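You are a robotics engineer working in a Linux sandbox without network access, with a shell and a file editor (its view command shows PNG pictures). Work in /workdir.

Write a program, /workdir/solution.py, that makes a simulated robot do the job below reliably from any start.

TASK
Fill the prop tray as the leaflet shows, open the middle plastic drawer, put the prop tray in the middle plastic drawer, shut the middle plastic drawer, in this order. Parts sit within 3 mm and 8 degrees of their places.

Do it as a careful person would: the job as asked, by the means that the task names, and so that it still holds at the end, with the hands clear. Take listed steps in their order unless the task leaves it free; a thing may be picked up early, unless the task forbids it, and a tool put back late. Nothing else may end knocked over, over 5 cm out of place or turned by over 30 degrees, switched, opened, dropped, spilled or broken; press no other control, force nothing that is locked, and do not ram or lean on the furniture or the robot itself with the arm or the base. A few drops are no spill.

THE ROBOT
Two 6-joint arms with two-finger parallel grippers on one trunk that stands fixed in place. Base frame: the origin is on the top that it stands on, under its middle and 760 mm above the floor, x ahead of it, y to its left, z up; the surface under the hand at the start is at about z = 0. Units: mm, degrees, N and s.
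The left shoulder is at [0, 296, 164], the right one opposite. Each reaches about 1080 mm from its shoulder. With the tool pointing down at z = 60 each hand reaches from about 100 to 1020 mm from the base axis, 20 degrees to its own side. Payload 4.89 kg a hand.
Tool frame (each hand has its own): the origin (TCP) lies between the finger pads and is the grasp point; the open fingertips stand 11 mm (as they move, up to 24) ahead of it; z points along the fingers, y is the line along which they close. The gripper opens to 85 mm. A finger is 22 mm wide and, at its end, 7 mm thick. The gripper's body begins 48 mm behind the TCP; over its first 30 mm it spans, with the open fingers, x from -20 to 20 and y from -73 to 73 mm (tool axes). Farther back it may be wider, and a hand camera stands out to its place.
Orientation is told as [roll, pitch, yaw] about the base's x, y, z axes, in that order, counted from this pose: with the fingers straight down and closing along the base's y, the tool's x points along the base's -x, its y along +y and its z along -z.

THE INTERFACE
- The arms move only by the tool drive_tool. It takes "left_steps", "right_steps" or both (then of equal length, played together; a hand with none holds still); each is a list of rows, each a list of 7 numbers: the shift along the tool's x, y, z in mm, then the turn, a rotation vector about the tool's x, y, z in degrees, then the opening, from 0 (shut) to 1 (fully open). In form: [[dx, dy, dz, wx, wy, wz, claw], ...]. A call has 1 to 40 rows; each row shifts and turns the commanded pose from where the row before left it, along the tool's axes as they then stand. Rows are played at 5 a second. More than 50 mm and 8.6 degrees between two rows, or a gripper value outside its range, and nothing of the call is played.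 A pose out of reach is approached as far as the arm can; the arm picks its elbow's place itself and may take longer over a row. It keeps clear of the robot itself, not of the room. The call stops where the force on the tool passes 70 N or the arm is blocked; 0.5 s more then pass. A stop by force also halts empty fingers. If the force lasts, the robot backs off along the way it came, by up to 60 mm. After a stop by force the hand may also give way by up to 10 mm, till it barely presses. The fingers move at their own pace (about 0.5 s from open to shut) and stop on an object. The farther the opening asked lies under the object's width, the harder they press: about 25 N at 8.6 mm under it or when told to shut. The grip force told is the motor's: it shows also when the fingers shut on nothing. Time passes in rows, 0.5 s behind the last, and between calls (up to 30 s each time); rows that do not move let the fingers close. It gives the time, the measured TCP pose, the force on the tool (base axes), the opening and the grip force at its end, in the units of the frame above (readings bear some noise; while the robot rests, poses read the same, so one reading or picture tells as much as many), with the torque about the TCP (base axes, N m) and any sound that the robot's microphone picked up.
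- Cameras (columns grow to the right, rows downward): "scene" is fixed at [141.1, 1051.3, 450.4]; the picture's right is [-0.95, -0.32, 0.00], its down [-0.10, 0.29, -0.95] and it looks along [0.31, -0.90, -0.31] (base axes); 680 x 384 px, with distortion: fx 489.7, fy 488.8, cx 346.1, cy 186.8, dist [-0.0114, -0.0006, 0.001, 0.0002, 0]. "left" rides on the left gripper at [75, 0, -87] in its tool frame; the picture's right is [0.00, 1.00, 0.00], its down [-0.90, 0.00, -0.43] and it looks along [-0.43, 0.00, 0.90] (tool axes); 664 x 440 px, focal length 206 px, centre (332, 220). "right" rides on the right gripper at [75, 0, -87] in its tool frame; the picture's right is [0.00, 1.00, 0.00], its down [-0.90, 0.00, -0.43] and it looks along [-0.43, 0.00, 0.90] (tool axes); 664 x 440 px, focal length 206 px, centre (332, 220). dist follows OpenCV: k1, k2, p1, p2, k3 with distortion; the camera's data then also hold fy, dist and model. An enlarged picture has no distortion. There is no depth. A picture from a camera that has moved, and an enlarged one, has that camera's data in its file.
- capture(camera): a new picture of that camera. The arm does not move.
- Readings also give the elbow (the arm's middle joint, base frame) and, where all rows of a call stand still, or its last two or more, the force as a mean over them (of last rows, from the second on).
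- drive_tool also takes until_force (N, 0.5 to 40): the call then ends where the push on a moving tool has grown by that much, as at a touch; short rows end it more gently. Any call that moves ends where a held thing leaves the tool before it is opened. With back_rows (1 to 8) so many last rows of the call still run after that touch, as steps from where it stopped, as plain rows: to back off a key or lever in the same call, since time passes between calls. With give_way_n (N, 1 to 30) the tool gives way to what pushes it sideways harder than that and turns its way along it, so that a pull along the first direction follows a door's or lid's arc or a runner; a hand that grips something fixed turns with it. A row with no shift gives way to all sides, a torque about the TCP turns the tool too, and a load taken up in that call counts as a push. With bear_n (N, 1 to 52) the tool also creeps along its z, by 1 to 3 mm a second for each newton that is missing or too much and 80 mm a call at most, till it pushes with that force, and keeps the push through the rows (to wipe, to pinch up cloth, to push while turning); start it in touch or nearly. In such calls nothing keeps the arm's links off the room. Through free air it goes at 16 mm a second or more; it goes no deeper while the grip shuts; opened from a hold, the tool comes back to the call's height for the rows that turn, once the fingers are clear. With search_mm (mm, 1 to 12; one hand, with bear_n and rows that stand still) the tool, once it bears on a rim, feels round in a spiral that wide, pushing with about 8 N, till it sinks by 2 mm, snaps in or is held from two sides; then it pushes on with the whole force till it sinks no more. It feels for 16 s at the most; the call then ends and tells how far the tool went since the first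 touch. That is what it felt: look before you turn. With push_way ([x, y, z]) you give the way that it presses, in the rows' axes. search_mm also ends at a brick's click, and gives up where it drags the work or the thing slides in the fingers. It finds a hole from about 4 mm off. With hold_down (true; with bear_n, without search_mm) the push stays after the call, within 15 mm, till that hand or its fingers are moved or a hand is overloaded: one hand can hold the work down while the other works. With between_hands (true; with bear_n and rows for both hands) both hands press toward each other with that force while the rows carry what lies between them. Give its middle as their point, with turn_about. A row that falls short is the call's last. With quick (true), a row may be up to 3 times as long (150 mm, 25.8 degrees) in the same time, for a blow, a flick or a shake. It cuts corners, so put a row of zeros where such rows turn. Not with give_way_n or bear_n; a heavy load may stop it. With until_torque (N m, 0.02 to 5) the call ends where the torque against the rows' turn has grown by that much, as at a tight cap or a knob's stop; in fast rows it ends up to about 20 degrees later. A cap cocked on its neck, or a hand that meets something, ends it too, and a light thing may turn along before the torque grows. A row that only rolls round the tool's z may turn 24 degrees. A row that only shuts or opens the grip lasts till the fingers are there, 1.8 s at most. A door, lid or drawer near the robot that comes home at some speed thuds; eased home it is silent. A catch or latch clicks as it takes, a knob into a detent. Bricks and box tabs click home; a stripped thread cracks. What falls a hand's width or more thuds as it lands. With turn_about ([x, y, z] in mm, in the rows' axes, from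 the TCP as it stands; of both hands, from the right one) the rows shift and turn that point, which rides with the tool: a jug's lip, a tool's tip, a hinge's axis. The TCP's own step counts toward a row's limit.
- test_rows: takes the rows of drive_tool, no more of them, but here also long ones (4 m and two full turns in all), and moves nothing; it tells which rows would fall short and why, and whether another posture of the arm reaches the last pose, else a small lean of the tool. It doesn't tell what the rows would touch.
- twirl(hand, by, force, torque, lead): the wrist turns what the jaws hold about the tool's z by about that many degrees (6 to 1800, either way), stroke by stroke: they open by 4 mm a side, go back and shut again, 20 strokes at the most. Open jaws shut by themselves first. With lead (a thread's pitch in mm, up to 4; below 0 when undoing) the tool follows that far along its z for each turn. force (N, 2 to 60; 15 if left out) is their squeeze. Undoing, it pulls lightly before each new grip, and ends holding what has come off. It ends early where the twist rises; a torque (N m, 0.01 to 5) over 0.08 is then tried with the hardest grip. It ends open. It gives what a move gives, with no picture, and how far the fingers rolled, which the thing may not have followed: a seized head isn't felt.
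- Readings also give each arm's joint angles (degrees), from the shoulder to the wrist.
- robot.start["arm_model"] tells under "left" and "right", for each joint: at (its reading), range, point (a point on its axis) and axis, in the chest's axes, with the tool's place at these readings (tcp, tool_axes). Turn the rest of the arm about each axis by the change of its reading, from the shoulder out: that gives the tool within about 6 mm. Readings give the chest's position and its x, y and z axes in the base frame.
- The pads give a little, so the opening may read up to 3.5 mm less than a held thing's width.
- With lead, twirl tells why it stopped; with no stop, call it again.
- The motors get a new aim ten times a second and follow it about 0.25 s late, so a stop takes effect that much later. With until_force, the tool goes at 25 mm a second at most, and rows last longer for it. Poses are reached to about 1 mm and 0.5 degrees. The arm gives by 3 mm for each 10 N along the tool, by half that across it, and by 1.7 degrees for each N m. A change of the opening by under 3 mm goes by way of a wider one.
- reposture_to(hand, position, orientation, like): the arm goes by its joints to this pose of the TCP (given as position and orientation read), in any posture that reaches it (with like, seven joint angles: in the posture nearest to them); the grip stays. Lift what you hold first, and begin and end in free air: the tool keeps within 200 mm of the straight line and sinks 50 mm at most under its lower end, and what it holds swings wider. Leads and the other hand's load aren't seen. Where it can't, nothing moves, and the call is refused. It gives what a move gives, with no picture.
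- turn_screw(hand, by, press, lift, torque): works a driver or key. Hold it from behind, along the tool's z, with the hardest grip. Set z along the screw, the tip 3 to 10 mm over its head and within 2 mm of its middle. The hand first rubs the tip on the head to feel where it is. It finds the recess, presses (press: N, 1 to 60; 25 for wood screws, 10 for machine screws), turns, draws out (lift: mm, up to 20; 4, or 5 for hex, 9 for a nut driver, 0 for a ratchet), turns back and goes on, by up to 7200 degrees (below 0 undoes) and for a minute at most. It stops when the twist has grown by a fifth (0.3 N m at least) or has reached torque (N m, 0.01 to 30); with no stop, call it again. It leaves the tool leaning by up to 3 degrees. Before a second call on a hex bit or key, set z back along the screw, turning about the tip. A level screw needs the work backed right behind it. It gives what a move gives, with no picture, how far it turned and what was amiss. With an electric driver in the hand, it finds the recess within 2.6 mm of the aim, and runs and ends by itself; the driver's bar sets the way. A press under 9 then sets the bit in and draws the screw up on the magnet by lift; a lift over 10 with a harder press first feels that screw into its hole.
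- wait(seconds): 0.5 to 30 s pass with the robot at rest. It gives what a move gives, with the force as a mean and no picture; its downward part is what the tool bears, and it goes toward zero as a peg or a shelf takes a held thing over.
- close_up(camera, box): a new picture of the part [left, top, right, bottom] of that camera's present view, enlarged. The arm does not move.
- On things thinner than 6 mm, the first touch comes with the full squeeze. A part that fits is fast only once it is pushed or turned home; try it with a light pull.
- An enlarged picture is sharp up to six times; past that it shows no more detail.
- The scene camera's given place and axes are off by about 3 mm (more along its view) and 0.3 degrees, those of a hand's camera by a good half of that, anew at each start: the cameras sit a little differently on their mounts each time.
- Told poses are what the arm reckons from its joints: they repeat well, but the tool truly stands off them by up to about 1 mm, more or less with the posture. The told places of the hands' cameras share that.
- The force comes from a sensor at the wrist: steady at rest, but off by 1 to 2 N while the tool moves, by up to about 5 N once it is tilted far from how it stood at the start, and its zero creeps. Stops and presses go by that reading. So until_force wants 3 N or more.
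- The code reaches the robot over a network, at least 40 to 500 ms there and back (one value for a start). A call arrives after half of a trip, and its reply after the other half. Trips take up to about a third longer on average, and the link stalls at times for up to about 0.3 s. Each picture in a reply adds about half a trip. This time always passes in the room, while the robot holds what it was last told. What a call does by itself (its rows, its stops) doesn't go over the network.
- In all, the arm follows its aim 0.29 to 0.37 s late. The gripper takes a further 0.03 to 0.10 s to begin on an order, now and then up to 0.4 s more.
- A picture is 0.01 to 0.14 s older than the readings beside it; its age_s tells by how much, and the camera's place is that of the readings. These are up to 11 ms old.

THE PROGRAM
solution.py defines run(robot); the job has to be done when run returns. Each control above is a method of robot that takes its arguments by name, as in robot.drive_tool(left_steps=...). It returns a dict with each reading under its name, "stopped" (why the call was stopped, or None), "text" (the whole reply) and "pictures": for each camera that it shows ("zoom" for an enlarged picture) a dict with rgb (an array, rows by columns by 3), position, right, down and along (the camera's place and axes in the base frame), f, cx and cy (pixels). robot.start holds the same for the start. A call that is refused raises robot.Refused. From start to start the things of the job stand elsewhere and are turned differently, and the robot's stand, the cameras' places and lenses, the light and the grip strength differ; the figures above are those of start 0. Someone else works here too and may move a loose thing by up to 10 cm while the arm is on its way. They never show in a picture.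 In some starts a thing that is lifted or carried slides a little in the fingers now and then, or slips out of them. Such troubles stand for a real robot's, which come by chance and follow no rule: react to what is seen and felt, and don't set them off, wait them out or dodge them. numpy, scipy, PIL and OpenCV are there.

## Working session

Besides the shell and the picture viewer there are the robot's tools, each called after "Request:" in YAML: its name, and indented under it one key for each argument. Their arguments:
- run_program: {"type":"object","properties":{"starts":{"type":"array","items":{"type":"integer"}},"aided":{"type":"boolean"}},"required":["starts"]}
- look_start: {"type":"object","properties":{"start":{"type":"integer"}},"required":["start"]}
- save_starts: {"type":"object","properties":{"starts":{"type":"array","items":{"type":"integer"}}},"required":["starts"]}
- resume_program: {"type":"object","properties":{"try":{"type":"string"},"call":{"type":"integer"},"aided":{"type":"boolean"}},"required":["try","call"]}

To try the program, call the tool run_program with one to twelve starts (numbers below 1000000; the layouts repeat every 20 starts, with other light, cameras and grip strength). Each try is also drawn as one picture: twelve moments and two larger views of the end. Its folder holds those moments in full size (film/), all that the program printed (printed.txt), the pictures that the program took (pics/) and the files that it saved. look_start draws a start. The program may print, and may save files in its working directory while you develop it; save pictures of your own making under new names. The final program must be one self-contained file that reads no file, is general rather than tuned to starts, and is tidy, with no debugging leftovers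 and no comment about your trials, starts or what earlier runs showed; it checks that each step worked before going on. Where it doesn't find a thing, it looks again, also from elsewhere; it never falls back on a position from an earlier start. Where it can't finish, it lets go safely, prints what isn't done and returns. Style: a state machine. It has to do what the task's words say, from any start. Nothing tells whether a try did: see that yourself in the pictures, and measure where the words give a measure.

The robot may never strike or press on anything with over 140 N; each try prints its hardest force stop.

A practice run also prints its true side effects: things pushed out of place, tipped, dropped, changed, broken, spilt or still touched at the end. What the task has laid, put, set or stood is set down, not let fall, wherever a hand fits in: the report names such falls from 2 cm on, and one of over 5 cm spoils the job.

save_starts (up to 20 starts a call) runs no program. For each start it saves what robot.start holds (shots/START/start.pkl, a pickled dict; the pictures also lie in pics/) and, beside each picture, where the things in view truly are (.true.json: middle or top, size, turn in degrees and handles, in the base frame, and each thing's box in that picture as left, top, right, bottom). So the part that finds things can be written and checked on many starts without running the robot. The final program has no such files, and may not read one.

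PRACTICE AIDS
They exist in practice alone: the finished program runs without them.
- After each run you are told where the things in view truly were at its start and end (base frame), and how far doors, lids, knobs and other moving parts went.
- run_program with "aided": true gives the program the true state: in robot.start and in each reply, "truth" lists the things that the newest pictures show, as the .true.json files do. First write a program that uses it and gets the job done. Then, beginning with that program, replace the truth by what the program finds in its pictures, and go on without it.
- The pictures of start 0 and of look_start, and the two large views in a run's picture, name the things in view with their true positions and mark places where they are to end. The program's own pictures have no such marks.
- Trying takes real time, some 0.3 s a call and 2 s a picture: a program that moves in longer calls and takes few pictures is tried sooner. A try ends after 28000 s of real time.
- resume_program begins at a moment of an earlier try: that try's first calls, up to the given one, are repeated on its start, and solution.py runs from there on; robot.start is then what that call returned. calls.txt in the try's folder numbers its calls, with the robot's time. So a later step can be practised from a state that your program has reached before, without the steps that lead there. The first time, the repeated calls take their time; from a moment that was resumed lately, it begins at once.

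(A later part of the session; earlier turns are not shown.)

```bash
cd /workdir && ls && wc -l src/*.py && cat src/50_job.py
```

```text
build.sh
chk.py
cmp.py
dev
fin.py
held.py
inhand.py
intray.py
last.py
lg.sh
mont.py
pics
roll.py
runs
shots
slides.py
solution.py
src
st.sh
start0
summ.py
sv.py
tl.py
trayerr.py
v
    92 src/00_head.py
   116 src/10_shapes.py
   221 src/20_vision.py
   199 src/25_find.py
   199 src/30_arm.py
   109 src/40_rig.py
   107 src/45_scene.py
  1009 src/50_job.py
  2052 total
# ---------------------------------------------------------------- the job

CELL_WIDTH = 54.6                 # between two dividers
TRAVEL = 205.0                    # how far the drawer is pulled out
PULL_POINT = shift(-2, 0, 185.7)  # in the cabinet's frame, with the drawer shut
PUSH_POINT = shift(-5, 0, 179)    # likewise
TRAY_STOWED = shift(120, 0, 122)  # likewise

REST = {"left": flat(380, 430, 0, 400) @ DOWN, "right": flat(400, -380, 0, 400) @ DOWN}
LOOKOUTS = (((340, 240, 0), (560, 215, 0)),  # rounds of x, y to the hand's own side, and twist
            ((420, 130, -45), (620, 300, 40)),
            ((400, 420, 45), (660, 110, -70)))
PATIENCE = 60  # states that may pass without progress


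class State(Enum):
    SURVEY = auto()
    INSPECT = auto()
    PICK = auto()
    PLACE = auto()
    ADJUST = auto()
    ROLL_BACK = auto()
    OPEN = auto()
    STOW = auto()
    SHUT = auto()
    RECOVER = auto()
    SEARCH = auto()
    DRAW_OUT = auto()
    SLIDE_CLEAR = auto()
    HAND_OVER = auto()
    UNLOAD = auto()
    MOVE_TRAY = auto()
    SET_ASIDE = auto()
    WITHDRAW = auto()
    END = auto()


@dataclass
class Grasp:
    hand: str
    kind: Kind
    thing: np.ndarray     # the thing's pose before it is taken
    tool: np.ndarray      # the tool's pose in the thing's frame
    width: float          # the thing's width between the fingers
    gap: float            # their opening on the way in
    direct: bool = False  # whether the thing can go to its place in this grasp

    @property
    def load(self):
        """The thing as balls in the tool's frame."""
        radius = max(self.kind.size[1:]) / 2
        reach = max(self.kind.size[0] / 2 - radius + 5, 0)
        return moved(inverse(self.tool), balls(box(np.linspace(-reach, reach, 5), (0,), (0,)), radius))


def bounds(kind, pose, margin):
    return apply(pose, block(*(np.array(kind.size) + 2 * margin)))


def amiss(miss, distance, angle):
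    return length(miss[:2, 3]) > distance or abs(yaw_of(miss)) > angle


def nearest_turn(kind, pose, like):
    """Of the poses in which a thing looks the same, the one that is turned most like another."""
    return pose @ turn(z=round(yaw_of(inverse(pose) @ like) / kind.period) * kind.period)


def width_across(kind, spin):
    return kind.size[0] if spin % 180 == 90 else kind.width


def tool_on(kind, spin, slide=0.0, pitch=0.0, roll=0.0, higher=0.0):
    """A tool's pose in the frame of the thing that it holds."""
    return (shift(kind.grip_x + slide, 0, higher) @ turn(z=spin) @ turn(x=roll) @ turn(y=pitch) @ DOWN
            @ shift(z=-kind.grip_z - tip_reach(width_across(kind, spin))))


def tool_on_tab(spin):
    """A tool's pose in the frame of the tray that it holds."""
    return shift(23, 0, 30) @ turn(z=spin) @ DOWN @ shift(z=-tip_reach(6))


def tips_on(kind, tool):
    """The tool at the height at which its shut fingertips lie on top of the thing."""
    return at_height(tool, kind.size[2] / 2 + tip_reach(0))


def holds_on(kind):
    """The ways to hold a thing, the plainest first: pitch, roll, spin, slide along it and extra height."""
    if kind in STRIPS:
        end = kind.size[0] / 2 - 11
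        slides = (20, -20, end, -end) if kind is TOPPLED[SHORT] else (0, end / 2, -end / 2, end, -end)
        return itertools.product((0,), (0,), (0, 180), slides, (0, 7.5) if kind in DIVIDERS else (0,))
    pitches = (0, -20, 20, -35, 35, -50, 50)
    if kind in (BAR, TOPPLED[BAR]):
        holds = itertools.product(pitches, (0,), range(0, 360, 90), (0, -16, 16, -26, 26), (0,) if kind is BAR else (0, 8))
        return (hold for hold in holds if hold[2] % 180 == 0 or hold[3] == 0)
    rolls, spins = ((0,), range(0, 360, 30)) if kind is POD else ((0, -15, 15, -30, 30), (0, 180))
    return itertools.product(pitches, rolls, spins, (0,), (0, 6))


def backed_off(pose, height=100.0):
    """The pose on the tool's own axis from which it comes in."""
    return pose @ shift(z=min((height - pose[2, 3]) / min(pose[2, 2], -0.3), 0))


def sloped(slope):
    """The tool pointing along x and so far below level, with its camera on top."""
    return turn(y=slope - 90) @ DOWN @ turn(z=180)


def finger_skin(gap):
    """Points on the outside of the fingers and their links, in the tool's frame."""
    half, tip = gap / 2, tip_reach(gap)
    side = np.vstack([box((-12, 0, 12), (half + 3, half + 9), (tip,)), box((-11, 11), (half + 15,), (tip - 9, tip - 26)),
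                      box((-14, 0, 14), (half + 22, half + 34), (tip - 41,)), box((-12, 12), (half + 40,), (tip - 54,))])
    return np.vstack([side, side * (1, -1, 1)])


class Job:
    """The state machine.  Each state is a method that returns the next state, or raises Trouble."""

    def __init__(self, robot):
        self.rig, self.scene = Rig(robot), Scene()
        self.hand = "right"  # the hand at work
        self.place = None    # the place that is being filled
        self.grasp = None    # how its part is held
        self.lost = {}       # place: the spot near which its part was last seen or felt
        self.stray = None    # the form and pose of such a part, once it is found
        self.missed = []     # tool poses at which taking or laying down a part has failed
        self.nudges = dict.fromkeys(LEAFLET, 0)
        self.visits = dict.fromkeys(State, 0)  # since the last progress
        self.failed = None                     # the state that has failed last
        self.stowed = self.shut = False

    def run(self, state=State.SURVEY):
        steps = {State.SURVEY: self.survey, State.INSPECT: self.inspect, State.PICK: self.pick,
                 State.PLACE: self.put_in_place, State.ADJUST: self.adjust, State.ROLL_BACK: self.roll_back,
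                 State.OPEN: self.open_drawer, State.STOW: self.stow, State.SHUT: self.shut_drawer,
                 State.RECOVER: self.recover, State.SEARCH: self.search, State.DRAW_OUT: self.draw_out,
                 State.SLIDE_CLEAR: self.slide_clear, State.HAND_OVER: self.hand_over,
                 State.UNLOAD: self.unload, State.MOVE_TRAY: self.move_tray, State.SET_ASIDE: self.set_aside,
                 State.WITHDRAW: self.withdraw}
        progress = 0
        while state is not State.END:
            if len(self.scene.filled) + self.stowed > progress:
                progress, self.visits = len(self.scene.filled) + self.stowed, dict.fromkeys(State, 0)
            if sum(self.visits.values()) > PATIENCE + 10 * (self.grasp is not None or state is State.RECOVER):
                state = State.WITHDRAW
            self.visits[state] += 1
            print("   state", state.name)
            try:
                state = steps[state]()
            except Exception as trouble:  # also a refused call: whatever it is, the hands must get clear
                print(f"{state.name}: {str(trouble).split(';')[0]}")
                self.failed, state = state, State.END if state is State.WITHDRAW else State.RECOVER
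        self.report()

    def report(self):
        filled = self.scene.filled
        undone = [f"the {place.kind.name} is not in its place" for place in LEAFLET
                  if place not in filled or amiss(filled[place], 3, 8)]
        if not self.stowed:
            undone.append("the tray is not in the drawer")
        if self.scene.drawer_out and not self.shut:
            undone.append("the drawer is not shut")
        print("Not done: " + "; ".join(undone) if undone else "The job is done.")

    # ---- moving about

    def room(self, hand, gap=None, load=NO_LOAD, without=(), other_at=None):
        rig, other = self.rig, OTHER[hand]
        pose = rig.pose(other) if other_at is None else other_at
        posture = rig.arms[other].posture(pose)
        other_arm = np.vstack([moved(pose, hand_balls(rig.gap(other))), posture[0] if posture else NO_LOAD])
        solids = [solid for name, solid in self.scene.furniture().items() if name not in without]
        return Room(rig.arms[hand], other_arm, solids, rig.gap(hand) if gap is None else gap, load)

    def free_room(self, hand, gap, **options):
        """The room that a hand has once the other one rests."""
        return self.room(hand, gap, other_at=REST[OTHER[hand]], **options)

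    def can_bring(self, hand, goal, gap=FULL_GAP):
        return self.free_room(hand, gap).route(self.rig.pose(hand), goal) is not None

    def handier(self, thing, tool):
        """Of a tool's pose on a thing and its half turn, the one that the hand at work takes more easily."""
        above, now = shift(z=62) @ thing, self.rig.pose(self.hand)
        return min((tool, tool @ turn(z=180)),
                   key=lambda tool: (not self.can_bring(self.hand, above @ tool, 40), askew(above @ tool, now)))

    def travel(self, hand, goal, load=NO_LOAD):
        floor = 340.0 if self.scene.cabinet is None or self.scene.leaflet is None else CLUTTER_TOP
        path = self.room(hand, load=load).route(self.rig.aim[hand], goal, floor)
        if path is None:
            raise Trouble(f"no way for the {hand} hand")
        self.expect_free(self.rig.follow(hand, path))

    def park(self, hand):
        if apart(self.rig.pose(hand), REST[hand]) > 10:
            self.travel(hand, REST[hand])

    def bring(self, hand, goal, gap=FULL_GAP):
        """Take an empty hand to a pose, with the other one out of its way."""
        self.park(OTHER[hand])
        self.hand = hand
        if self.rig.opening[hand] != gap:
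            self.rig.grip(hand, gap)
        self.travel(hand, goal)

    def turn_wrist(self, hand, flipped):
        """Flip the wrist or flip it back, high over the table and with the tool pointing across the arm."""
        side = SIDE[hand]
        ends = {False: flat(520, 100 * side, 0, 420) @ turn(x=-40 * side) @ DOWN,
                True: flat(580, 60 * side, -55 * side, 480) @ sloped(10)}
        if self.rig.arms[hand].flipped != flipped:
            self.bring(hand, ends[not flipped])
            self.rig.reposture(hand, ends[flipped], flipped)
        if self.rig.arms[hand].flipped != flipped:
            raise Trouble("the wrist has not turned over")

    def bring_camera(self, poses):
        """Bring either hand to the first of these poses that there is room for."""
        for pose, hand in itertools.product(poses, (self.hand, OTHER[self.hand])):
            if self.free_room(hand, FULL_GAP).allows([pose]) and self.can_bring(hand, pose):
                return self.bring(hand, pose)
        raise Trouble("no camera can be brought to look")

    def hover(self, points, twists):
        """Bring a camera over the first point that there is room for, with the TCP at that height."""
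        self.bring_camera([shift(*point) @ turn(z=twist) @ shift(MOUNT[0, 3]) @ DOWN
                           for point in points for twist in twists])

    @staticmethod
    def expect_free(stopped):
        if stopped:
            raise Trouble(stopped)

    def expect_held(self):
        if not self.rig.holds(self.hand):
            raise Trouble(f"the {self.grasp.kind.name} has slipped out")

    def feel_to(self, goal, step=5.0, force=5.0):
        """Move in a straight line where nothing should be in the way."""
        self.expect_free(self.rig.move(self.hand, goal, step, until_force=force))

    def come_down(self, pose, heights):
        """Go down to a pose in stages: each makes up for what the arm lagged behind in the one before."""
        for height in heights:
            self.feel_to(shift(z=height) @ pose)

    def touch_down(self, pose, force=4.0):
        """Lower the fingertips until they press on something.  Returns how far over the pose they meet it."""
        self.rig.move(self.hand, shift(z=2) @ pose, 5, until_force=6)
        self.rig.rest(self.hand, 8, bear_n=force)
        return (self.rig.pose(self.hand) - pose)[2, 3]

    def set_down(self, pose):
        """Lower what is held the last bit, until it rests; ease the grip, let go and draw back."""
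        rig, hand = self.rig, self.hand
        if rig.move(hand, shift(z=0.3) @ pose, 1.2, until_force=3):
            rig.move(hand, shift(z=0.8) @ rig.aim[hand])
        print("   set", (rig.pose(hand) - pose)[:3, 3])
        if rig.opening[hand] < rig.gap(hand) - 8:
            rig.grip(hand, rig.gap(hand) - 3.5)
        self.let_go(3.3)

    def let_go(self, wider):
        rig, hand = self.rig, self.hand
        rig.grip(hand, max(rig.gap(hand) + wider, 12))
        self.grasp = None
        self.expect_free(rig.move(hand, rig.aim[hand] @ shift(z=-50), 7))

    def drag(self, start, end):
        """Slide a flat thing along under the shut fingertips, where they cannot get round it."""
        rig, hand = self.rig, self.hand
        self.bring(hand, start @ shift(z=-60), 0)
        if self.touch_down(start) > 4:
            raise Trouble("something is in the way of the fingertips")
        rig.move(hand, at_height(end, rig.aim[hand][2, 3]), 1 + apart(start, end) / 25, bear_n=5)
        self.expect_free(rig.move(hand, shift(z=6) @ rig.aim[hand], 2))
        self.expect_free(rig.move(hand, rig.aim[hand] @ shift(z=-55)))

    # ---- looking round

    def survey(self):
        """Look over the whole table; where that has not helped, also from elsewhere."""
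        scene, rounds, views = self.scene, self.visits[State.SURVEY], []
        for hand in sorted(HANDS, key=lambda hand: abs(self.rig.pose(hand)[1, 3])):
            self.park(hand)
        for hand, (x, y, twist) in itertools.product(HANDS, LOOKOUTS[0] + LOOKOUTS[1 + rounds % 2] * (rounds > 1)):
            self.bring(hand, flat(x, SIDE[hand] * y, SIDE[hand] * twist, 400) @ DOWN)
            views.append(self.rig.look(hand))
        scene.views = views
        if scene.cabinet is None or scene.leaflet is None:
            scene.cabinet, scene.leaflet = find_cabinet(views), find_leaflet(views)
            if scene.cabinet is None or scene.leaflet is None:
                raise Trouble("the cabinet or the leaflet is not to be seen")
            scene.cabinet = find_cabinet([*views, self.look_down_front()])
        rack, tray = find_rack(views), find_tray(views, scene.tray if scene.filled else None)
        if rack is None or tray is None or scene.cabinet is None:
            raise Trouble("the rack, the tray or the cabinet is not to be seen")
        scene.rack, scene.tray = rack, tray
        wanted = {place.kind for place in LEAFLET if place not in scene.filled}
        screens = [*scene.screens(), apply(tray, box((-106, 106), (-88, 88), (0, 45)))]
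        scene.stock = {kind: find_toys(views, kind, screens) for kind in wanted if kind not in DIVIDERS}
< truncated lines 344-785 >
...rig.glide(hand, route[np.argmin([apart(pose, rig.pose(hand)) for pose in route])::-1], 5)
        elif length((rig.pose(hand) - end @ tool)[:2, 3]) < 35:
            scene.tray, self.stowed = end, True
        if rig.holds(hand):
            rig.move(hand, shift(z=-5) @ scene.tray @ tool, 1, until_force=4)
        print("   stowed", (inverse(end @ tool) @ rig.pose(hand))[:3, 3])
        self.let_go(12)
        self.expect_free(stopped)

    def shut_drawer(self):
        """Push the drawer home with shut fingers, so slowly that nothing in it rolls."""
        rig = self.rig
        hand, tool = self.drawer_tool(PUSH_POINT, tip_reach(0), 0, (0, 90, -90, 180))
        self.bring(hand, self.scene.cabinet @ shift(-self.scene.drawer_out) @ tool @ shift(z=-40), 0)
        for out, step in ((max(self.scene.drawer_out - 8, 14), 2), (14, 4), (0.5 - 1.5 * min(self.visits[State.SHUT], 3), 1)):
            stopped = rig.glide(hand, [self.scene.cabinet @ shift(-out) @ tool], step, until_force=8)
            if stopped:
                break
        self.scene.drawer_out = max(0, -(inverse(self.scene.cabinet) @ rig.pose(hand) @ inverse(tool))[0, 3])
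        print("   pushed", (inverse(self.scene.cabinet) @ rig.pose(hand) @ inverse(tool))[:3, 3])
        self.expect_free(rig.move(hand, rig.pose(hand) @ shift(z=-50)))
        self.scene.drawer_out = self.handle_out()
        if self.scene.drawer_out > 3:
            raise Trouble("the drawer is not shut")
        self.shut = True
        return State.WITHDRAW

    # ---- when things go wrong, and the end

    def recover(self):
        """Get the hand clear, and choose where to take up the job again."""
        rig, hand = self.rig, self.hand
        if self.grasp is not None:
            if rig.holds(hand):
                self.expect_free(rig.move(hand, backed_off(rig.pose(hand), 110), 6))
                return State.SET_ASIDE
            self.lost[self.place], self.grasp = rig.pose(hand)[:3, 3], None
        self.stray = None
        rig.grip(hand, max(rig.gap(hand) + 4, 8))
        back = rig.pose(hand) @ shift(z=-40 * (rig.pose(hand)[2, 3] < 250))
        rig.glide(hand, [back, at_height(back, max(back[2, 3], 100))], until_force=15)
        self.turn_wrist(hand, False)
        if self.stowed:
            return State.SHUT if self.visits[State.SHUT] or self.visits[State.RECOVER] > 2 else State.INSPECT
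        return State.INSPECT if self.lost and self.failed not in (State.SURVEY, State.INSPECT) else State.SURVEY

    def search(self):
        """Look from three sides for a part that has fallen or lies amiss; by the cabinet, look under it."""
        scene, kind, views = self.scene, self.place.kind, []
        spot = shift(*self.lost.pop(self.place)[:2])
        twist = lean_and_twist(self.rig.pose(self.hand))[1]
        for side in (-1, 0, 1):
            if scene.under_cabinet(apply(spot, upright((0, 40)))):
                self.bring_camera([spot @ turn(z=yaw_of(scene.cabinet) + side * skew) @ sloped(slope) @ shift(z=-220)
                                   for slope in (35, 45) for skew in (30, 15, 0)])
            else:
                self.hover(apply(spot @ turn(z=40 * self.visits[State.SEARCH] + 120 * side), box((70,), (0,), (200, 290, 380))),
                           twist + np.array([0, 60, -60, 120, -120, 180]))
            views.append(self.rig.look(self.hand, apply(spot, upright((0, 170)))))
        rack = fit_outline(views, RACK_BODY, "wood", scene.rack, reach=12)
        print("   rack", np.round([*(rack.pose - scene.rack)[:2, 3], rack.support, rack.seen], 2))
        if rack.support > 0.5 and rack.seen > 0.3:
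            scene.move_rack(rack.pose)
        parts = [*scene.settled_parts(), *((kind, apply(pose, kind.body)) for pose in scene.spares)]
        screens = [*scene.screens(), *(hull for other, hull in parts if other.paint == kind.paint)]
        self.stray = find_stray(views, kind, spot[:3, 3], screens,
                                [apply(scene.tray, TAB_BODY), *(hull for _, hull in parts)])
        for view in scene.views:
            view.open &= ~view.cover([upright((0, 150))], spot)
        scene.views = scene.views[:8] + scene.views[8:][-9:] + views
        if self.stray is None:
            return State.SURVEY
        target = scene.tray @ self.place.pose
        miss = inverse(target) @ nearest_turn(*self.stray, target)
        if (self.stray[0] is not kind or abs(miss[2, 3]) > 3 or miss[2, 2] < 0.99
                or amiss(miss, *((2, 2) if kind in DIVIDERS else (15, 25)))):
            return State.PICK
        scene.filled[self.place], self.stray = miss, None
        return self.go_on()

    def draw_out(self):
        """Pinch the end of a part under the cabinet and draw it forward.  Flatter fingers get deeper under it."""
        rig, (kind, thing), cabinet = self.rig, self.stray, self.scene.cabinet
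        self.lost[self.place] = thing[:3, 3]
        x, y, _ = np.array(kind.size) / 2
        edge, corners = (apply(inverse(cabinet) @ thing, frame((-x, x), (-y, y), 0, count)) for count in (60, 2))
        end = np.sort(corners[:, 0])[1]
        slope, depth, pull = (22.5, min(end + 10, 33), 40) if end > 10 else (43, min(end + 14, 15), 70)
        if end > depth:
            raise Trouble(f"the {kind.name} lies too far under the cabinet")
        sides = edge[edge[:, 0] < depth + 3, 1]
        gap, tips = min(np.ptp(sides) + 7, FULL_GAP), cabinet @ shift(depth, sides.min() + np.ptp(sides) / 2, 10)
        pose, steep = (tips @ sloped(angle) @ shift(z=-tip_reach(gap)) for angle in (slope, 43))
        out = shift(*-pull * cabinet[:3, 0])
        above = shift(z=70) @ out @ pose @ shift(z=-40)
        hand = max(HANDS, key=lambda hand: self.free_room(hand, gap).clearance(out @ steep))
        print("   draw", hand, slope, round(end, 1), round(gap))
        self.turn_wrist(hand, slope < 40)
        self.bring(hand, above, gap)
        self.come_down(out @ pose, (10, 5))
        rig.move(hand, shift(z=-4) @ out @ pose, 0.3, until_force=4)
        pose = at_height(pose, rig.pose(hand)[2, 3] + slope / 25)
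        rig.move(hand, shift(z=2) @ out @ pose)
        self.feel_to(shift(*UP - 8 * cabinet[:3, 0]) @ pose, 2, 10)
        rig.move(hand, pose, 0.6, until_force=8)
        print("   short by", (inverse(cabinet) @ (pose - rig.pose(hand)))[:3, 3])
        if apart(pose, rig.pose(hand)) > max(2, depth - end - 4):
            raise Trouble(f"the fingers do not get round the {kind.name}")
        rig.grip(hand, kind.width - 4)
        rig.move(hand, shift(z=2) @ out @ pose, 2, until_force=15)
        self.lost[self.place] = (thing + rig.pose(hand) - pose)[:3, 3]
        rig.grip(hand, gap)
        self.feel_to(above, force=10)
        self.turn_wrist(hand, False)
        return State.SEARCH

    def slide_clear(self):
        """Slide a flat part to where the fingers can get round it."""
        (kind, thing), scene = self.stray, self.scene
        self.lost[self.place], self.stray = thing[:3, 3], None
        fittings, (x, y, _) = scene.fittings(), np.array(kind.size) / 2
        edge = balls(frame((-x, x), (-y, y), 0, 13), 0)
        tools = [tips_on(kind, flat(along * x, across * y, spin) @ DOWN) for across, along, spin
                 in itertools.product((0, 0.6, -0.6), (0, 0.4, -0.4, 0.8, -0.8), (0, 180, 90, 270))]
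        for far, bearing in itertools.product((5, 10, 20, 35, 55, 80, 110), yaw_of(thing) + np.arange(0, 360, 30)):
            way = [thing, *straight(thing, shift(*apply(turn(z=bearing), (far, 0, 0))) @ thing, 5)]
            if (leeway(fittings, edge, way) < min(leeway(fittings, edge, way[:1]), 1) - 1
                    or scene.crowding(apply(way[-1], edge[:, :3]), bounds(kind, thing, 4)) > 2
                    or not any(cost < 190 for cost, _ in self.grasps(kind, way[-1]))):
                continue
            for tool, hand in itertools.product(tools, (self.hand, OTHER[self.hand])):
                poses = [pose @ tool for pose in way]
                if (leeway(fittings, hand_balls(0), poses) > 1.5 and self.free_room(hand, 0).allows(poses)
                        and all(apart(poses[0], old) > 4 for old in self.missed)
                        and self.can_bring(hand, poses[0] @ shift(z=-60), 0)):
                    print("   slide", far, round(bearing), np.round(tool[:2, 3]))
                    self.missed.append(poses[0])
                    self.hand = hand
                    self.drag(poses[0], poses[-1])
                    return State.INSPECT
        return self.make_room(kind, thing)

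    def make_room(self, kind, thing):
        """Choose what has to give way to a part that can neither be gripped nor slid."""
        scene = self.scene
        if lies_over(scene.tray, thing[:3, 3], 106, 88):
            place = scene.in_the_way(kind, thing) or scene.in_the_way(kind, thing, DIVIDERS, 45)
            if place is not None:
                toy = scene.in_the_way(place.kind, scene.tray @ place.pose) if place.kind in DIVIDERS else None
                self.place = toy or place
                return State.UNLOAD
        elif lies_over(scene.tray, thing[:3, 3], 135, 117):
            return State.MOVE_TRAY
        raise Trouble(f"the {kind.name} cannot be got at")

    def unload(self):
        """Take a part out of the tray again that leaves the fingers no room."""
        kind, thing = self.place.kind, self.scene.tray @ self.place.pose @ self.scene.filled[self.place]
        print("   unload", kind.name)
        if kind in DIVIDERS:
            del self.scene.filled[self.place]
            self.stray = kind, thing
            return State.PICK
        pose = self.lift_in_cell(thing @ self.handier(thing, tool_on(kind, 0)))
        del self.scene.filled[self.place]
        self.grasp = Grasp(self.hand, kind, thing, inverse(thing) @ pose, kind.width, kind.width + 6)
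        self.rig.grip(self.hand, 0)
        self.expect_free(self.rig.move(self.hand, backed_off(pose, 110), 8))
        self.expect_held()
        return State.SET_ASIDE

    def move_tray(self):
        """Slide the tray a little way off a part that is wedged against it."""
        rig, scene = self.rig, self.scene
        way = shift(*30 * unit(scene.tray[:2, 3] - self.lost[self.place][:2]))
        if scene.crowding(apply(way @ scene.tray, frame((-106, 106), (-88, 88), 5, 20)), apply(scene.tray, TAB_BODY)) > 2:
            raise Trouble("the tray has no room to give way")
        tool = self.handier(scene.tray, tool_on_tab(90))
        self.bring(self.hand, shift(z=62) @ scene.tray @ tool)
        self.grip_tray(tool)
        rig.glide(self.hand, [way @ rig.aim[self.hand]], 3, until_force=8)
        self.let_go(12)
        return State.INSPECT

    def meetings(self):
        """Poses in which one hand shows a toppled divider to the other, with the grasp in which that one takes it."""
        grasp, kind, taker = self.grasp, self.place.kind, OTHER[self.hand]
        for x, y, yaw, flip, spin in itertools.product((400, 330, 470), (0, -80, 80), (0, 25, -25), (0, 180), (0, 180)):
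            shown = flat(x, y, yaw + 90 - 90 * SIDE[self.hand], 150) @ turn(x=-45)
            pose, thing = shown @ turn(z=flip) @ grasp.tool, shown @ turn(x=90)
            held_at = (inverse(thing) @ pose)[0, 3]
            yield pose, Grasp(taker, kind, thing, tool_on(kind, spin, held_at - np.copysign(48, held_at)), 3, 24)

    def hand_over(self):
        """Pass a divider that is held by its edges to the other hand, which takes it by its faces."""
        rig, giver, load = self.rig, self.hand, self.grasp.load
        for pose, grasp in self.meetings():
            end, room = grasp.thing @ grasp.tool, self.room(grasp.hand, grasp.gap, other_at=pose)
            if (self.free_room(grasp.hand, grasp.gap).allows([end])
                    and self.room(giver, load=load).allows([pose, pose @ shift(z=-90)])
                    and self.room(giver, load=load).route(rig.aim[giver], pose)
                    and room.route(rig.aim[grasp.hand], end @ shift(z=-80))):
                break
        else:
            raise Trouble("the hands cannot meet")
        self.travel(giver, pose, load)
        rig.grip(grasp.hand, grasp.gap)
        self.travel(grasp.hand, end @ shift(z=-80))
        stopped = rig.move(grasp.hand, end, 5, until_force=5)
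        if not stopped:
            rig.grip(grasp.hand, 0)
        if rig.holds(grasp.hand) and rig.gap(grasp.hand) < 6:
            self.hand, self.grasp = grasp.hand, grasp
        idle = OTHER[self.hand]
        rig.grip(idle, 32)
        self.expect_free(rig.move(idle, rig.aim[idle] @ shift(z=-90), 10))
        self.park(idle)
        if self.hand == giver:
            raise Trouble("the other hand did not get the divider")
        return State.SET_ASIDE

    def set_aside(self):
        """Lay a part that is held awkwardly on a free spot, from where it can be taken properly."""
        grasp, kind = self.grasp, self.grasp.kind
        room = self.free_room(self.hand, grasp.width + 10, load=grasp.load)
        rooms = [self.free_room(hand, kind.width + 20) for hand in HANDS]
        proper = [(other, tool) for other in rooms for tool in (tool_on(kind, 0), tool_on(kind, 180))
                  if self.placings(other, tool)]
        spots = self.scene.free_spots(max(kind.size[0] / 2 + 15, 60), self.rig.pose(self.hand)[:3, 3],
                                      [*self.lost.values(), *(pose[:3, 3] for pose in self.missed)])
        tilt = shift(z=1) @ turn(x=35) if kind is TOPPLED[BAR] else np.eye(4)  # from which it tips onto its face
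        for spot, extra in itertools.product(spots, (0, 45, -45, 90, -90)):
            thing = flat(*spot[:2], yaw_of(grasp.thing) + extra, kind.size[2] / 2)
            pose = thing @ tilt @ grasp.tool
            if (room.allows([pose, shift(z=75) @ pose], 25)
                    and any(other.allows([thing @ tool, shift(z=110) @ thing @ tool], 25) for other, tool in proper)
                    and room.route(self.rig.aim[self.hand], shift(z=75) @ pose)):
                self.travel(self.hand, shift(z=75) @ pose, grasp.load)
                self.missed.append(pose)
                self.come_down(pose, (30,))
                self.missed.pop()
                self.set_down(shift(z=-4) @ pose if kind in STRIPS else pose)
                if kind is self.place.kind and self.is_due():
                    self.stray = kind, thing
                    return State.PICK
                self.lost[self.place] = spot
                return State.INSPECT
        raise Trouble(f"no free spot for the {kind.name}")

    def withdraw(self):
        """Put down what may still be held, and take the hands away."""
        if self.rig.holds(self.hand):
            self.rig.move(self.hand, at_height(self.rig.aim[self.hand], 20), 4, until_force=4)
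            self.let_go(8)
        for hand in (self.hand, OTHER[self.hand]):
            self.park(hand)
        return State.END


def run(robot):
    Job(robot).run()
```

```bash
cd /workdir && sed -n 300,530p src/50_job.py
```

```text
            scene.cabinet = find_cabinet([*views, self.look_down_front()])
        rack, tray = find_rack(views), find_tray(views, scene.tray if scene.filled else None)
        if rack is None or tray is None or scene.cabinet is None:
            raise Trouble("the rack, the tray or the cabinet is not to be seen")
        scene.rack, scene.tray = rack, tray
        wanted = {place.kind for place in LEAFLET if place not in scene.filled}
        screens = [*scene.screens(), apply(tray, box((-106, 106), (-88, 88), (0, 45)))]
        scene.stock = {kind: find_toys(views, kind, screens) for kind in wanted if kind not in DIVIDERS}
        if wanted.intersection(DIVIDERS):
            self.hover([rack[:3, 3] + 300 * UP], (0, 45, -45))
            found = find_dividers(self.rig.look(self.hand, apply(rack, box((-75, 75), (-70, 70), (0, 35)))), rack)
            scene.stock.update({kind: [pose for other, pose in found if other is kind] for kind in DIVIDERS})
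        return State.INSPECT

    def look_down_front(self):
        self.hover(apply(self.scene.cabinet, [(HANDLE[:, 0].min(), 0, 375)]),
                   yaw_of(self.scene.cabinet) + np.array([0, 30, -30, 60, -60, 180]))
        return self.rig.look(self.hand)

    def locate_cabinet(self):
        scene = self.scene
        drawer = apply(scene.cabinet, box((-scene.drawer_out, 20), (-122, 122), (184,)))
        fit = fit_outline([self.look_down_front()], CABINET_BODY, "white", scene.cabinet, reach=25,
                          hidden=[drawer] if scene.drawer_out > 15 else [])
        print("   cabinet", np.round([*(inverse(scene.cabinet) @ fit.pose)[:2, 3], yaw_of(inverse(scene.cabinet) @ fit.pose), fit.support], 2))
        if fit.support < 0.45:
            raise Trouble("the cabinet is not made out")
        scene.cabinet = fit.pose

    def over_tray(self, twist):
        """The tool's pose from which its camera sees the whole rim."""
        return shift(*self.scene.tray[:3, 3]) @ turn(z=twist) @ shift(45, 0, 160) @ DOWN

    def tall_toys(self, tray):
        return [apply(tray @ place.pose, 1.1 * place.kind.points)
                for place in (*self.scene.filled, self.place) if place.kind.size[2] > 35]

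    def locate_tray(self, hidden=()):
        """Look at the tray from over it, and follow it if it has been moved."""
        scene = self.scene
        for _ in range(3):
            view = self.rig.look(self.hand, apply(scene.tray, box((-115, 115), (-97, 97), (0, 30))))
            fit = fit_tray([view], scene.tray, [*hidden, *self.tall_toys(scene.tray), apply(scene.cabinet, TOP_HANDLE)])
            print("   tray", np.round([*(inverse(scene.tray) @ fit.pose)[:2, 3], yaw_of(inverse(scene.tray) @ fit.pose), fit.support, fit.seen], 2))
            if fit.support > 0.55:
                scene.tray = fit.pose
                return view
            found = None if self.stowed else find_tray([self.rig.look(self.hand)], scene.tray)
            if found is None:
                break
            scene.tray = found
            self.travel(self.hand, self.over_tray(lean_and_twist(self.rig.pose(self.hand))[1]))
        raise Trouble("the tray is not where it was")

    def go_over_tray(self):
        twist = yaw_of(self.scene.cabinet) if self.stowed else lean_and_twist(self.rig.pose(self.hand))[1]
        for hand, extra in itertools.product((self.hand, OTHER[self.hand]), (0, 180, 90, -90)):
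            if self.can_bring(hand, self.over_tray(twist + extra)):
                return self.bring(hand, self.over_tray(twist + extra))
        raise Trouble("no camera can be brought over the tray")

    def inspect(self):
        """See how the parts lie in the tray."""
        scene = self.scene
        if not scene.filled and not self.lost:
            return self.go_on()
        self.go_over_tray()
        view = self.locate_tray()
        for place in list(scene.filled):
            target = scene.tray @ place.pose
            if place.kind in DIVIDERS:
                fit = fit_divider([view], place.kind, target, slack=(0.5, 3, 0, 0, 0, 2))
            else:
                fit = fit_part([view], place.kind, target, reach=12,
                               hidden=[apply(scene.tray, TAB_BODY), apply(scene.cabinet, TOP_HANDLE)])
            miss = inverse(target) @ fit.pose
            print("   sits", place.kind.name, np.round([*miss[:2, 3], yaw_of(miss), fit.support], 2))
            if fit.support > 0.45 and (place.kind not in DIVIDERS or length(miss[:2, 3]) < 2):
                scene.filled[place] = miss
            else:
                del scene.filled[place]
                self.lost[place] = target[:3, 3]
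        return self.go_on()

    def next_task(self):
        """The state that is due and its place: what lies about in the tray comes first, then the leaflet's order."""
        scene = self.scene
        unfilled = [] if self.stowed else scene.unfilled()
        for place in reversed(unfilled):
            if place in self.lost and lies_over(scene.tray, self.lost[place], 106, 88):
                return State.SEARCH, place
        for place in LEAFLET:
            if place in unfilled:
                if place.kind in DIVIDERS and (toy := scene.in_the_way(place.kind, scene.tray @ place.pose)):
                    return State.UNLOAD, toy
                return State.SEARCH if place in self.lost else State.PICK, place
            miss, nudges = scene.filled.get(place, np.eye(4)), self.nudges[place]
            allowed = 2.6 if scene.drawer_out or nudges > 2 else 1.8
            if amiss(miss, allowed, 2.5 * allowed) and nudges < 6 and place.kind not in DIVIDERS:
                in_reach = not self.stowed or place.y == 0  # in the drawer, open fingers fit the middle row alone
                if place.kind in (EGGPLANT, CARROT, LEMON) and abs(miss[1, 3]) > (7 if in_reach else 1.5):
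                    return State.ROLL_BACK, place
                if in_reach:
                    return State.ADJUST, place
        return State.SHUT if self.stowed else State.STOW if scene.drawer_out > TRAVEL - 10 else State.OPEN, LEAFLET[-1]

    def go_on(self):
        state, self.place = self.next_task()
        return state

    def is_due(self):
        return self.next_task() == (State.PICK, self.place)

    # ---- filling the tray

    def placings(self, room, tool):
        """The poses in the tray's frame in which a part that is held so can be put in its place."""
        poses = [self.place.pose @ turn(z=extra) for extra in range(0, 360, max(self.place.kind.period, 30))]
        ends = [(pose, self.scene.tray @ pose @ tool) for pose in poses if abs((pose @ tool)[0, 0]) > 0.95]
        return [pose for pose, end in ends if room.allows([end, backed_off(end)], 0)]

    def way_to_tray(self, grasp, start):
        """The shortest route over the tray with a part, and its pose in the tray; None if there is none."""
        room = self.free_room(grasp.hand, grasp.width, load=grasp.load)
        for extra in (0, 30, -30):
            ways = [(room.route(start, self.over_tray(lean_and_twist(self.scene.tray @ pose @ grasp.tool)[1] + extra)),
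                     pose) for pose in self.placings(room, grasp.tool)]
            if any(route for route, _ in ways):
                return min((way for way in ways if way[0]), key=lambda way: len(way[0]))
        return None

    def grasps(self, kind, thing):
        """Ways to take a thing, each with its cost."""
        room_for = functools.cache(self.free_room)
        fittings = [solid for solid in self.scene.fittings() if solid.distances(thing[None, :3, 3])[0] > 0]
        taken = apply(thing, 1.1 * kind.body)
        for (pitch, roll, spin, slide, higher), play in itertools.product(holds_on(kind), (20, 10, 6)):
            tool, width = tool_on(kind, spin, slide, pitch, roll, higher), width_across(kind, spin)
            pose, gap = thing @ tool, width + play
            hands = [hand for hand in HANDS if room_for(hand, gap).allows([pose], 5, 0)
                     and room_for(hand, FULL_GAP).allows([backed_off(pose), backed_off(pose, 140)], 5)]
            fingers = np.vstack([hand_balls(gap), hand_balls(width)])
            if not hands or (aside := leeway(fittings, fingers, [pose, pose @ shift(z=-10)])) < 1.5:
                continue
            again = sum(apart(pose, old) < 6 and askew(pose, old) < 12 for old in self.missed)
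            crowding = self.scene.crowding(apply(pose, finger_skin(gap)), taken)
            cost = ((18 + play) * crowding + 150 * again + 20 - play + 15 * max(0, 3 - aside)
                    + abs(pitch) + 2 * abs(roll) + abs(slide) + 5 * higher)
            for hand in hands:
                room = room_for(hand, gap)
                direct = kind is self.place.kind and pitch == roll == slide == 0 and bool(self.placings(room, tool))
                yield (cost + 100 * (not direct) + 2 * max(0, 25 - room.clearance(pose)) + 8 * (hand != self.hand)
                       + abs(length(pose[:2, 3] - room.arm.base[:2]) - 480) / 20,
                       Grasp(hand, kind, thing, tool, width, gap, direct))

    def choose_grasp(self, parts):
        """The best way to take any of these parts (form and pose), or None."""
        options = []
        for rank, (kind, thing) in enumerate(parts):
            spare = any(apart(thing, pose) < 30 for pose in self.scene.spares)
            for cost, grasp in self.grasps(kind, thing):
                if grasp.tool[2, 2] > -0.99 and any(option[0] < 100 for option in options):
                    break
                options.append((cost + 15 * rank + 1000 * spare, grasp))
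        for cost, grasp in sorted(options, key=lambda option: option[0])[:40]:
            pose = grasp.thing @ grasp.tool
            if self.can_bring(grasp.hand, backed_off(pose)) and (
                    not grasp.direct or self.way_to_tray(grasp, backed_off(pose, 110))):
                print("   grasp", grasp.kind.name, grasp.hand, round(cost), grasp.direct, grasp.gap, np.round(grasp.thing[:3, 3]), np.round(grasp.tool[:3, 3]))
                return grasp
        return None

    def sight(self, kind, thing):
        """Where the thing under the hand is now, or None."""
        view, screens = self.rig.look(self.hand, bounds(kind, thing, 20)), self.scene.screens()
        near = [] if self.stray or kind in STRIPS else [
            pose for pose in find_toys([view], kind, screens) if apart(pose, thing) < 60]
        if kind in DIVIDERS:
            fit = fit_divider([view], kind, thing, reach=6)
        else:
            fit = fit_part([view], kind, near[0] if near else thing, hidden=screens[:2])
        print("   sight", np.round([*(inverse(thing) @ fit.pose)[:2, 3], yaw_of(inverse(thing) @ fit.pose), fit.support], 2))
        return nearest_turn(kind, fit.pose, thing) if near or fit.support > 0.65 else None

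    def pick(self):
        rig, scene = self.rig, self.scene
        if self.stray and scene.under_cabinet(apply(self.stray[1], self.stray[0].points)):
            return State.DRAW_OUT
        stock = scene.stock.setdefault(self.place.kind, [])
        grasp = self.choose_grasp([self.stray] if self.stray else [(self.place.kind, pose) for pose in stock])
        if grasp is None:
            if self.stray:
                return State.SLIDE_CLEAR
            haunts = [*stock, scene.cabinet, scene.tray, scene.rack]
            self.lost[self.place] = haunts[self.visits[State.SEARCH] % len(haunts)][:3, 3]
            raise Trouble(f"no {self.place.kind.name} is in sight and in reach")
        hand, kind = grasp.hand, grasp.kind
        stock[:] = [pose for pose in stock if apart(pose, grasp.thing) > 10]
        if kind not in STRIPS:
            scene.spares += stock
        self.bring(hand, backed_off(grasp.thing @ grasp.tool))
        thing = self.sight(kind, grasp.thing)
        if thing is not None and max(apart(thing, grasp.thing), askew(thing, grasp.thing)) > 8:
            self.stray = kind, thing
            return State.PICK
        self.missed.append(grasp.thing @ grasp.tool)
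        self.lost[self.place], self.stray = grasp.thing[:3, 3], None
        if thing is None:
            raise Trouble(f"the {kind.name} is not where it was")
        pose = thing @ grasp.tool
        rig.opening[hand] = grasp.gap
        self.expect_free(rig.move(hand, backed_off(pose, 90), 3))
        if kind.size[2] < 5:
            felt = self.touch_down(pose)
            if felt > 5:
                raise Trouble("something is in the way of the fingertips")
            thing = shift(z=felt + 0.3 + tip_reach(grasp.width) - tip_reach(grasp.gap)) @ thing
            rig.move(hand, thing @ grasp.tool)
        else:
            self.feel_to(pose)
        rig.grip(hand, 0)
        if not max(grasp.width - 6, 1.5) < rig.gap(hand) < grasp.width + (2.2 if min(kind.size) < 20 else 5):
            raise Trouble(f"the fingers did not close on the {kind.name}")
        self.grasp = replace(grasp, thing=thing, tool=inverse(thing) @ rig.pose(hand))
        self.missed.pop()
        del self.lost[self.place]
        self.expect_free(rig.move(hand, shift(z=12) @ pose, 6))
        self.expect_free(rig.move(hand, backed_off(shift(z=12) @ pose, 110)))
        self.expect_held()
        if grasp.direct and self.is_due():
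            return State.PLACE
```

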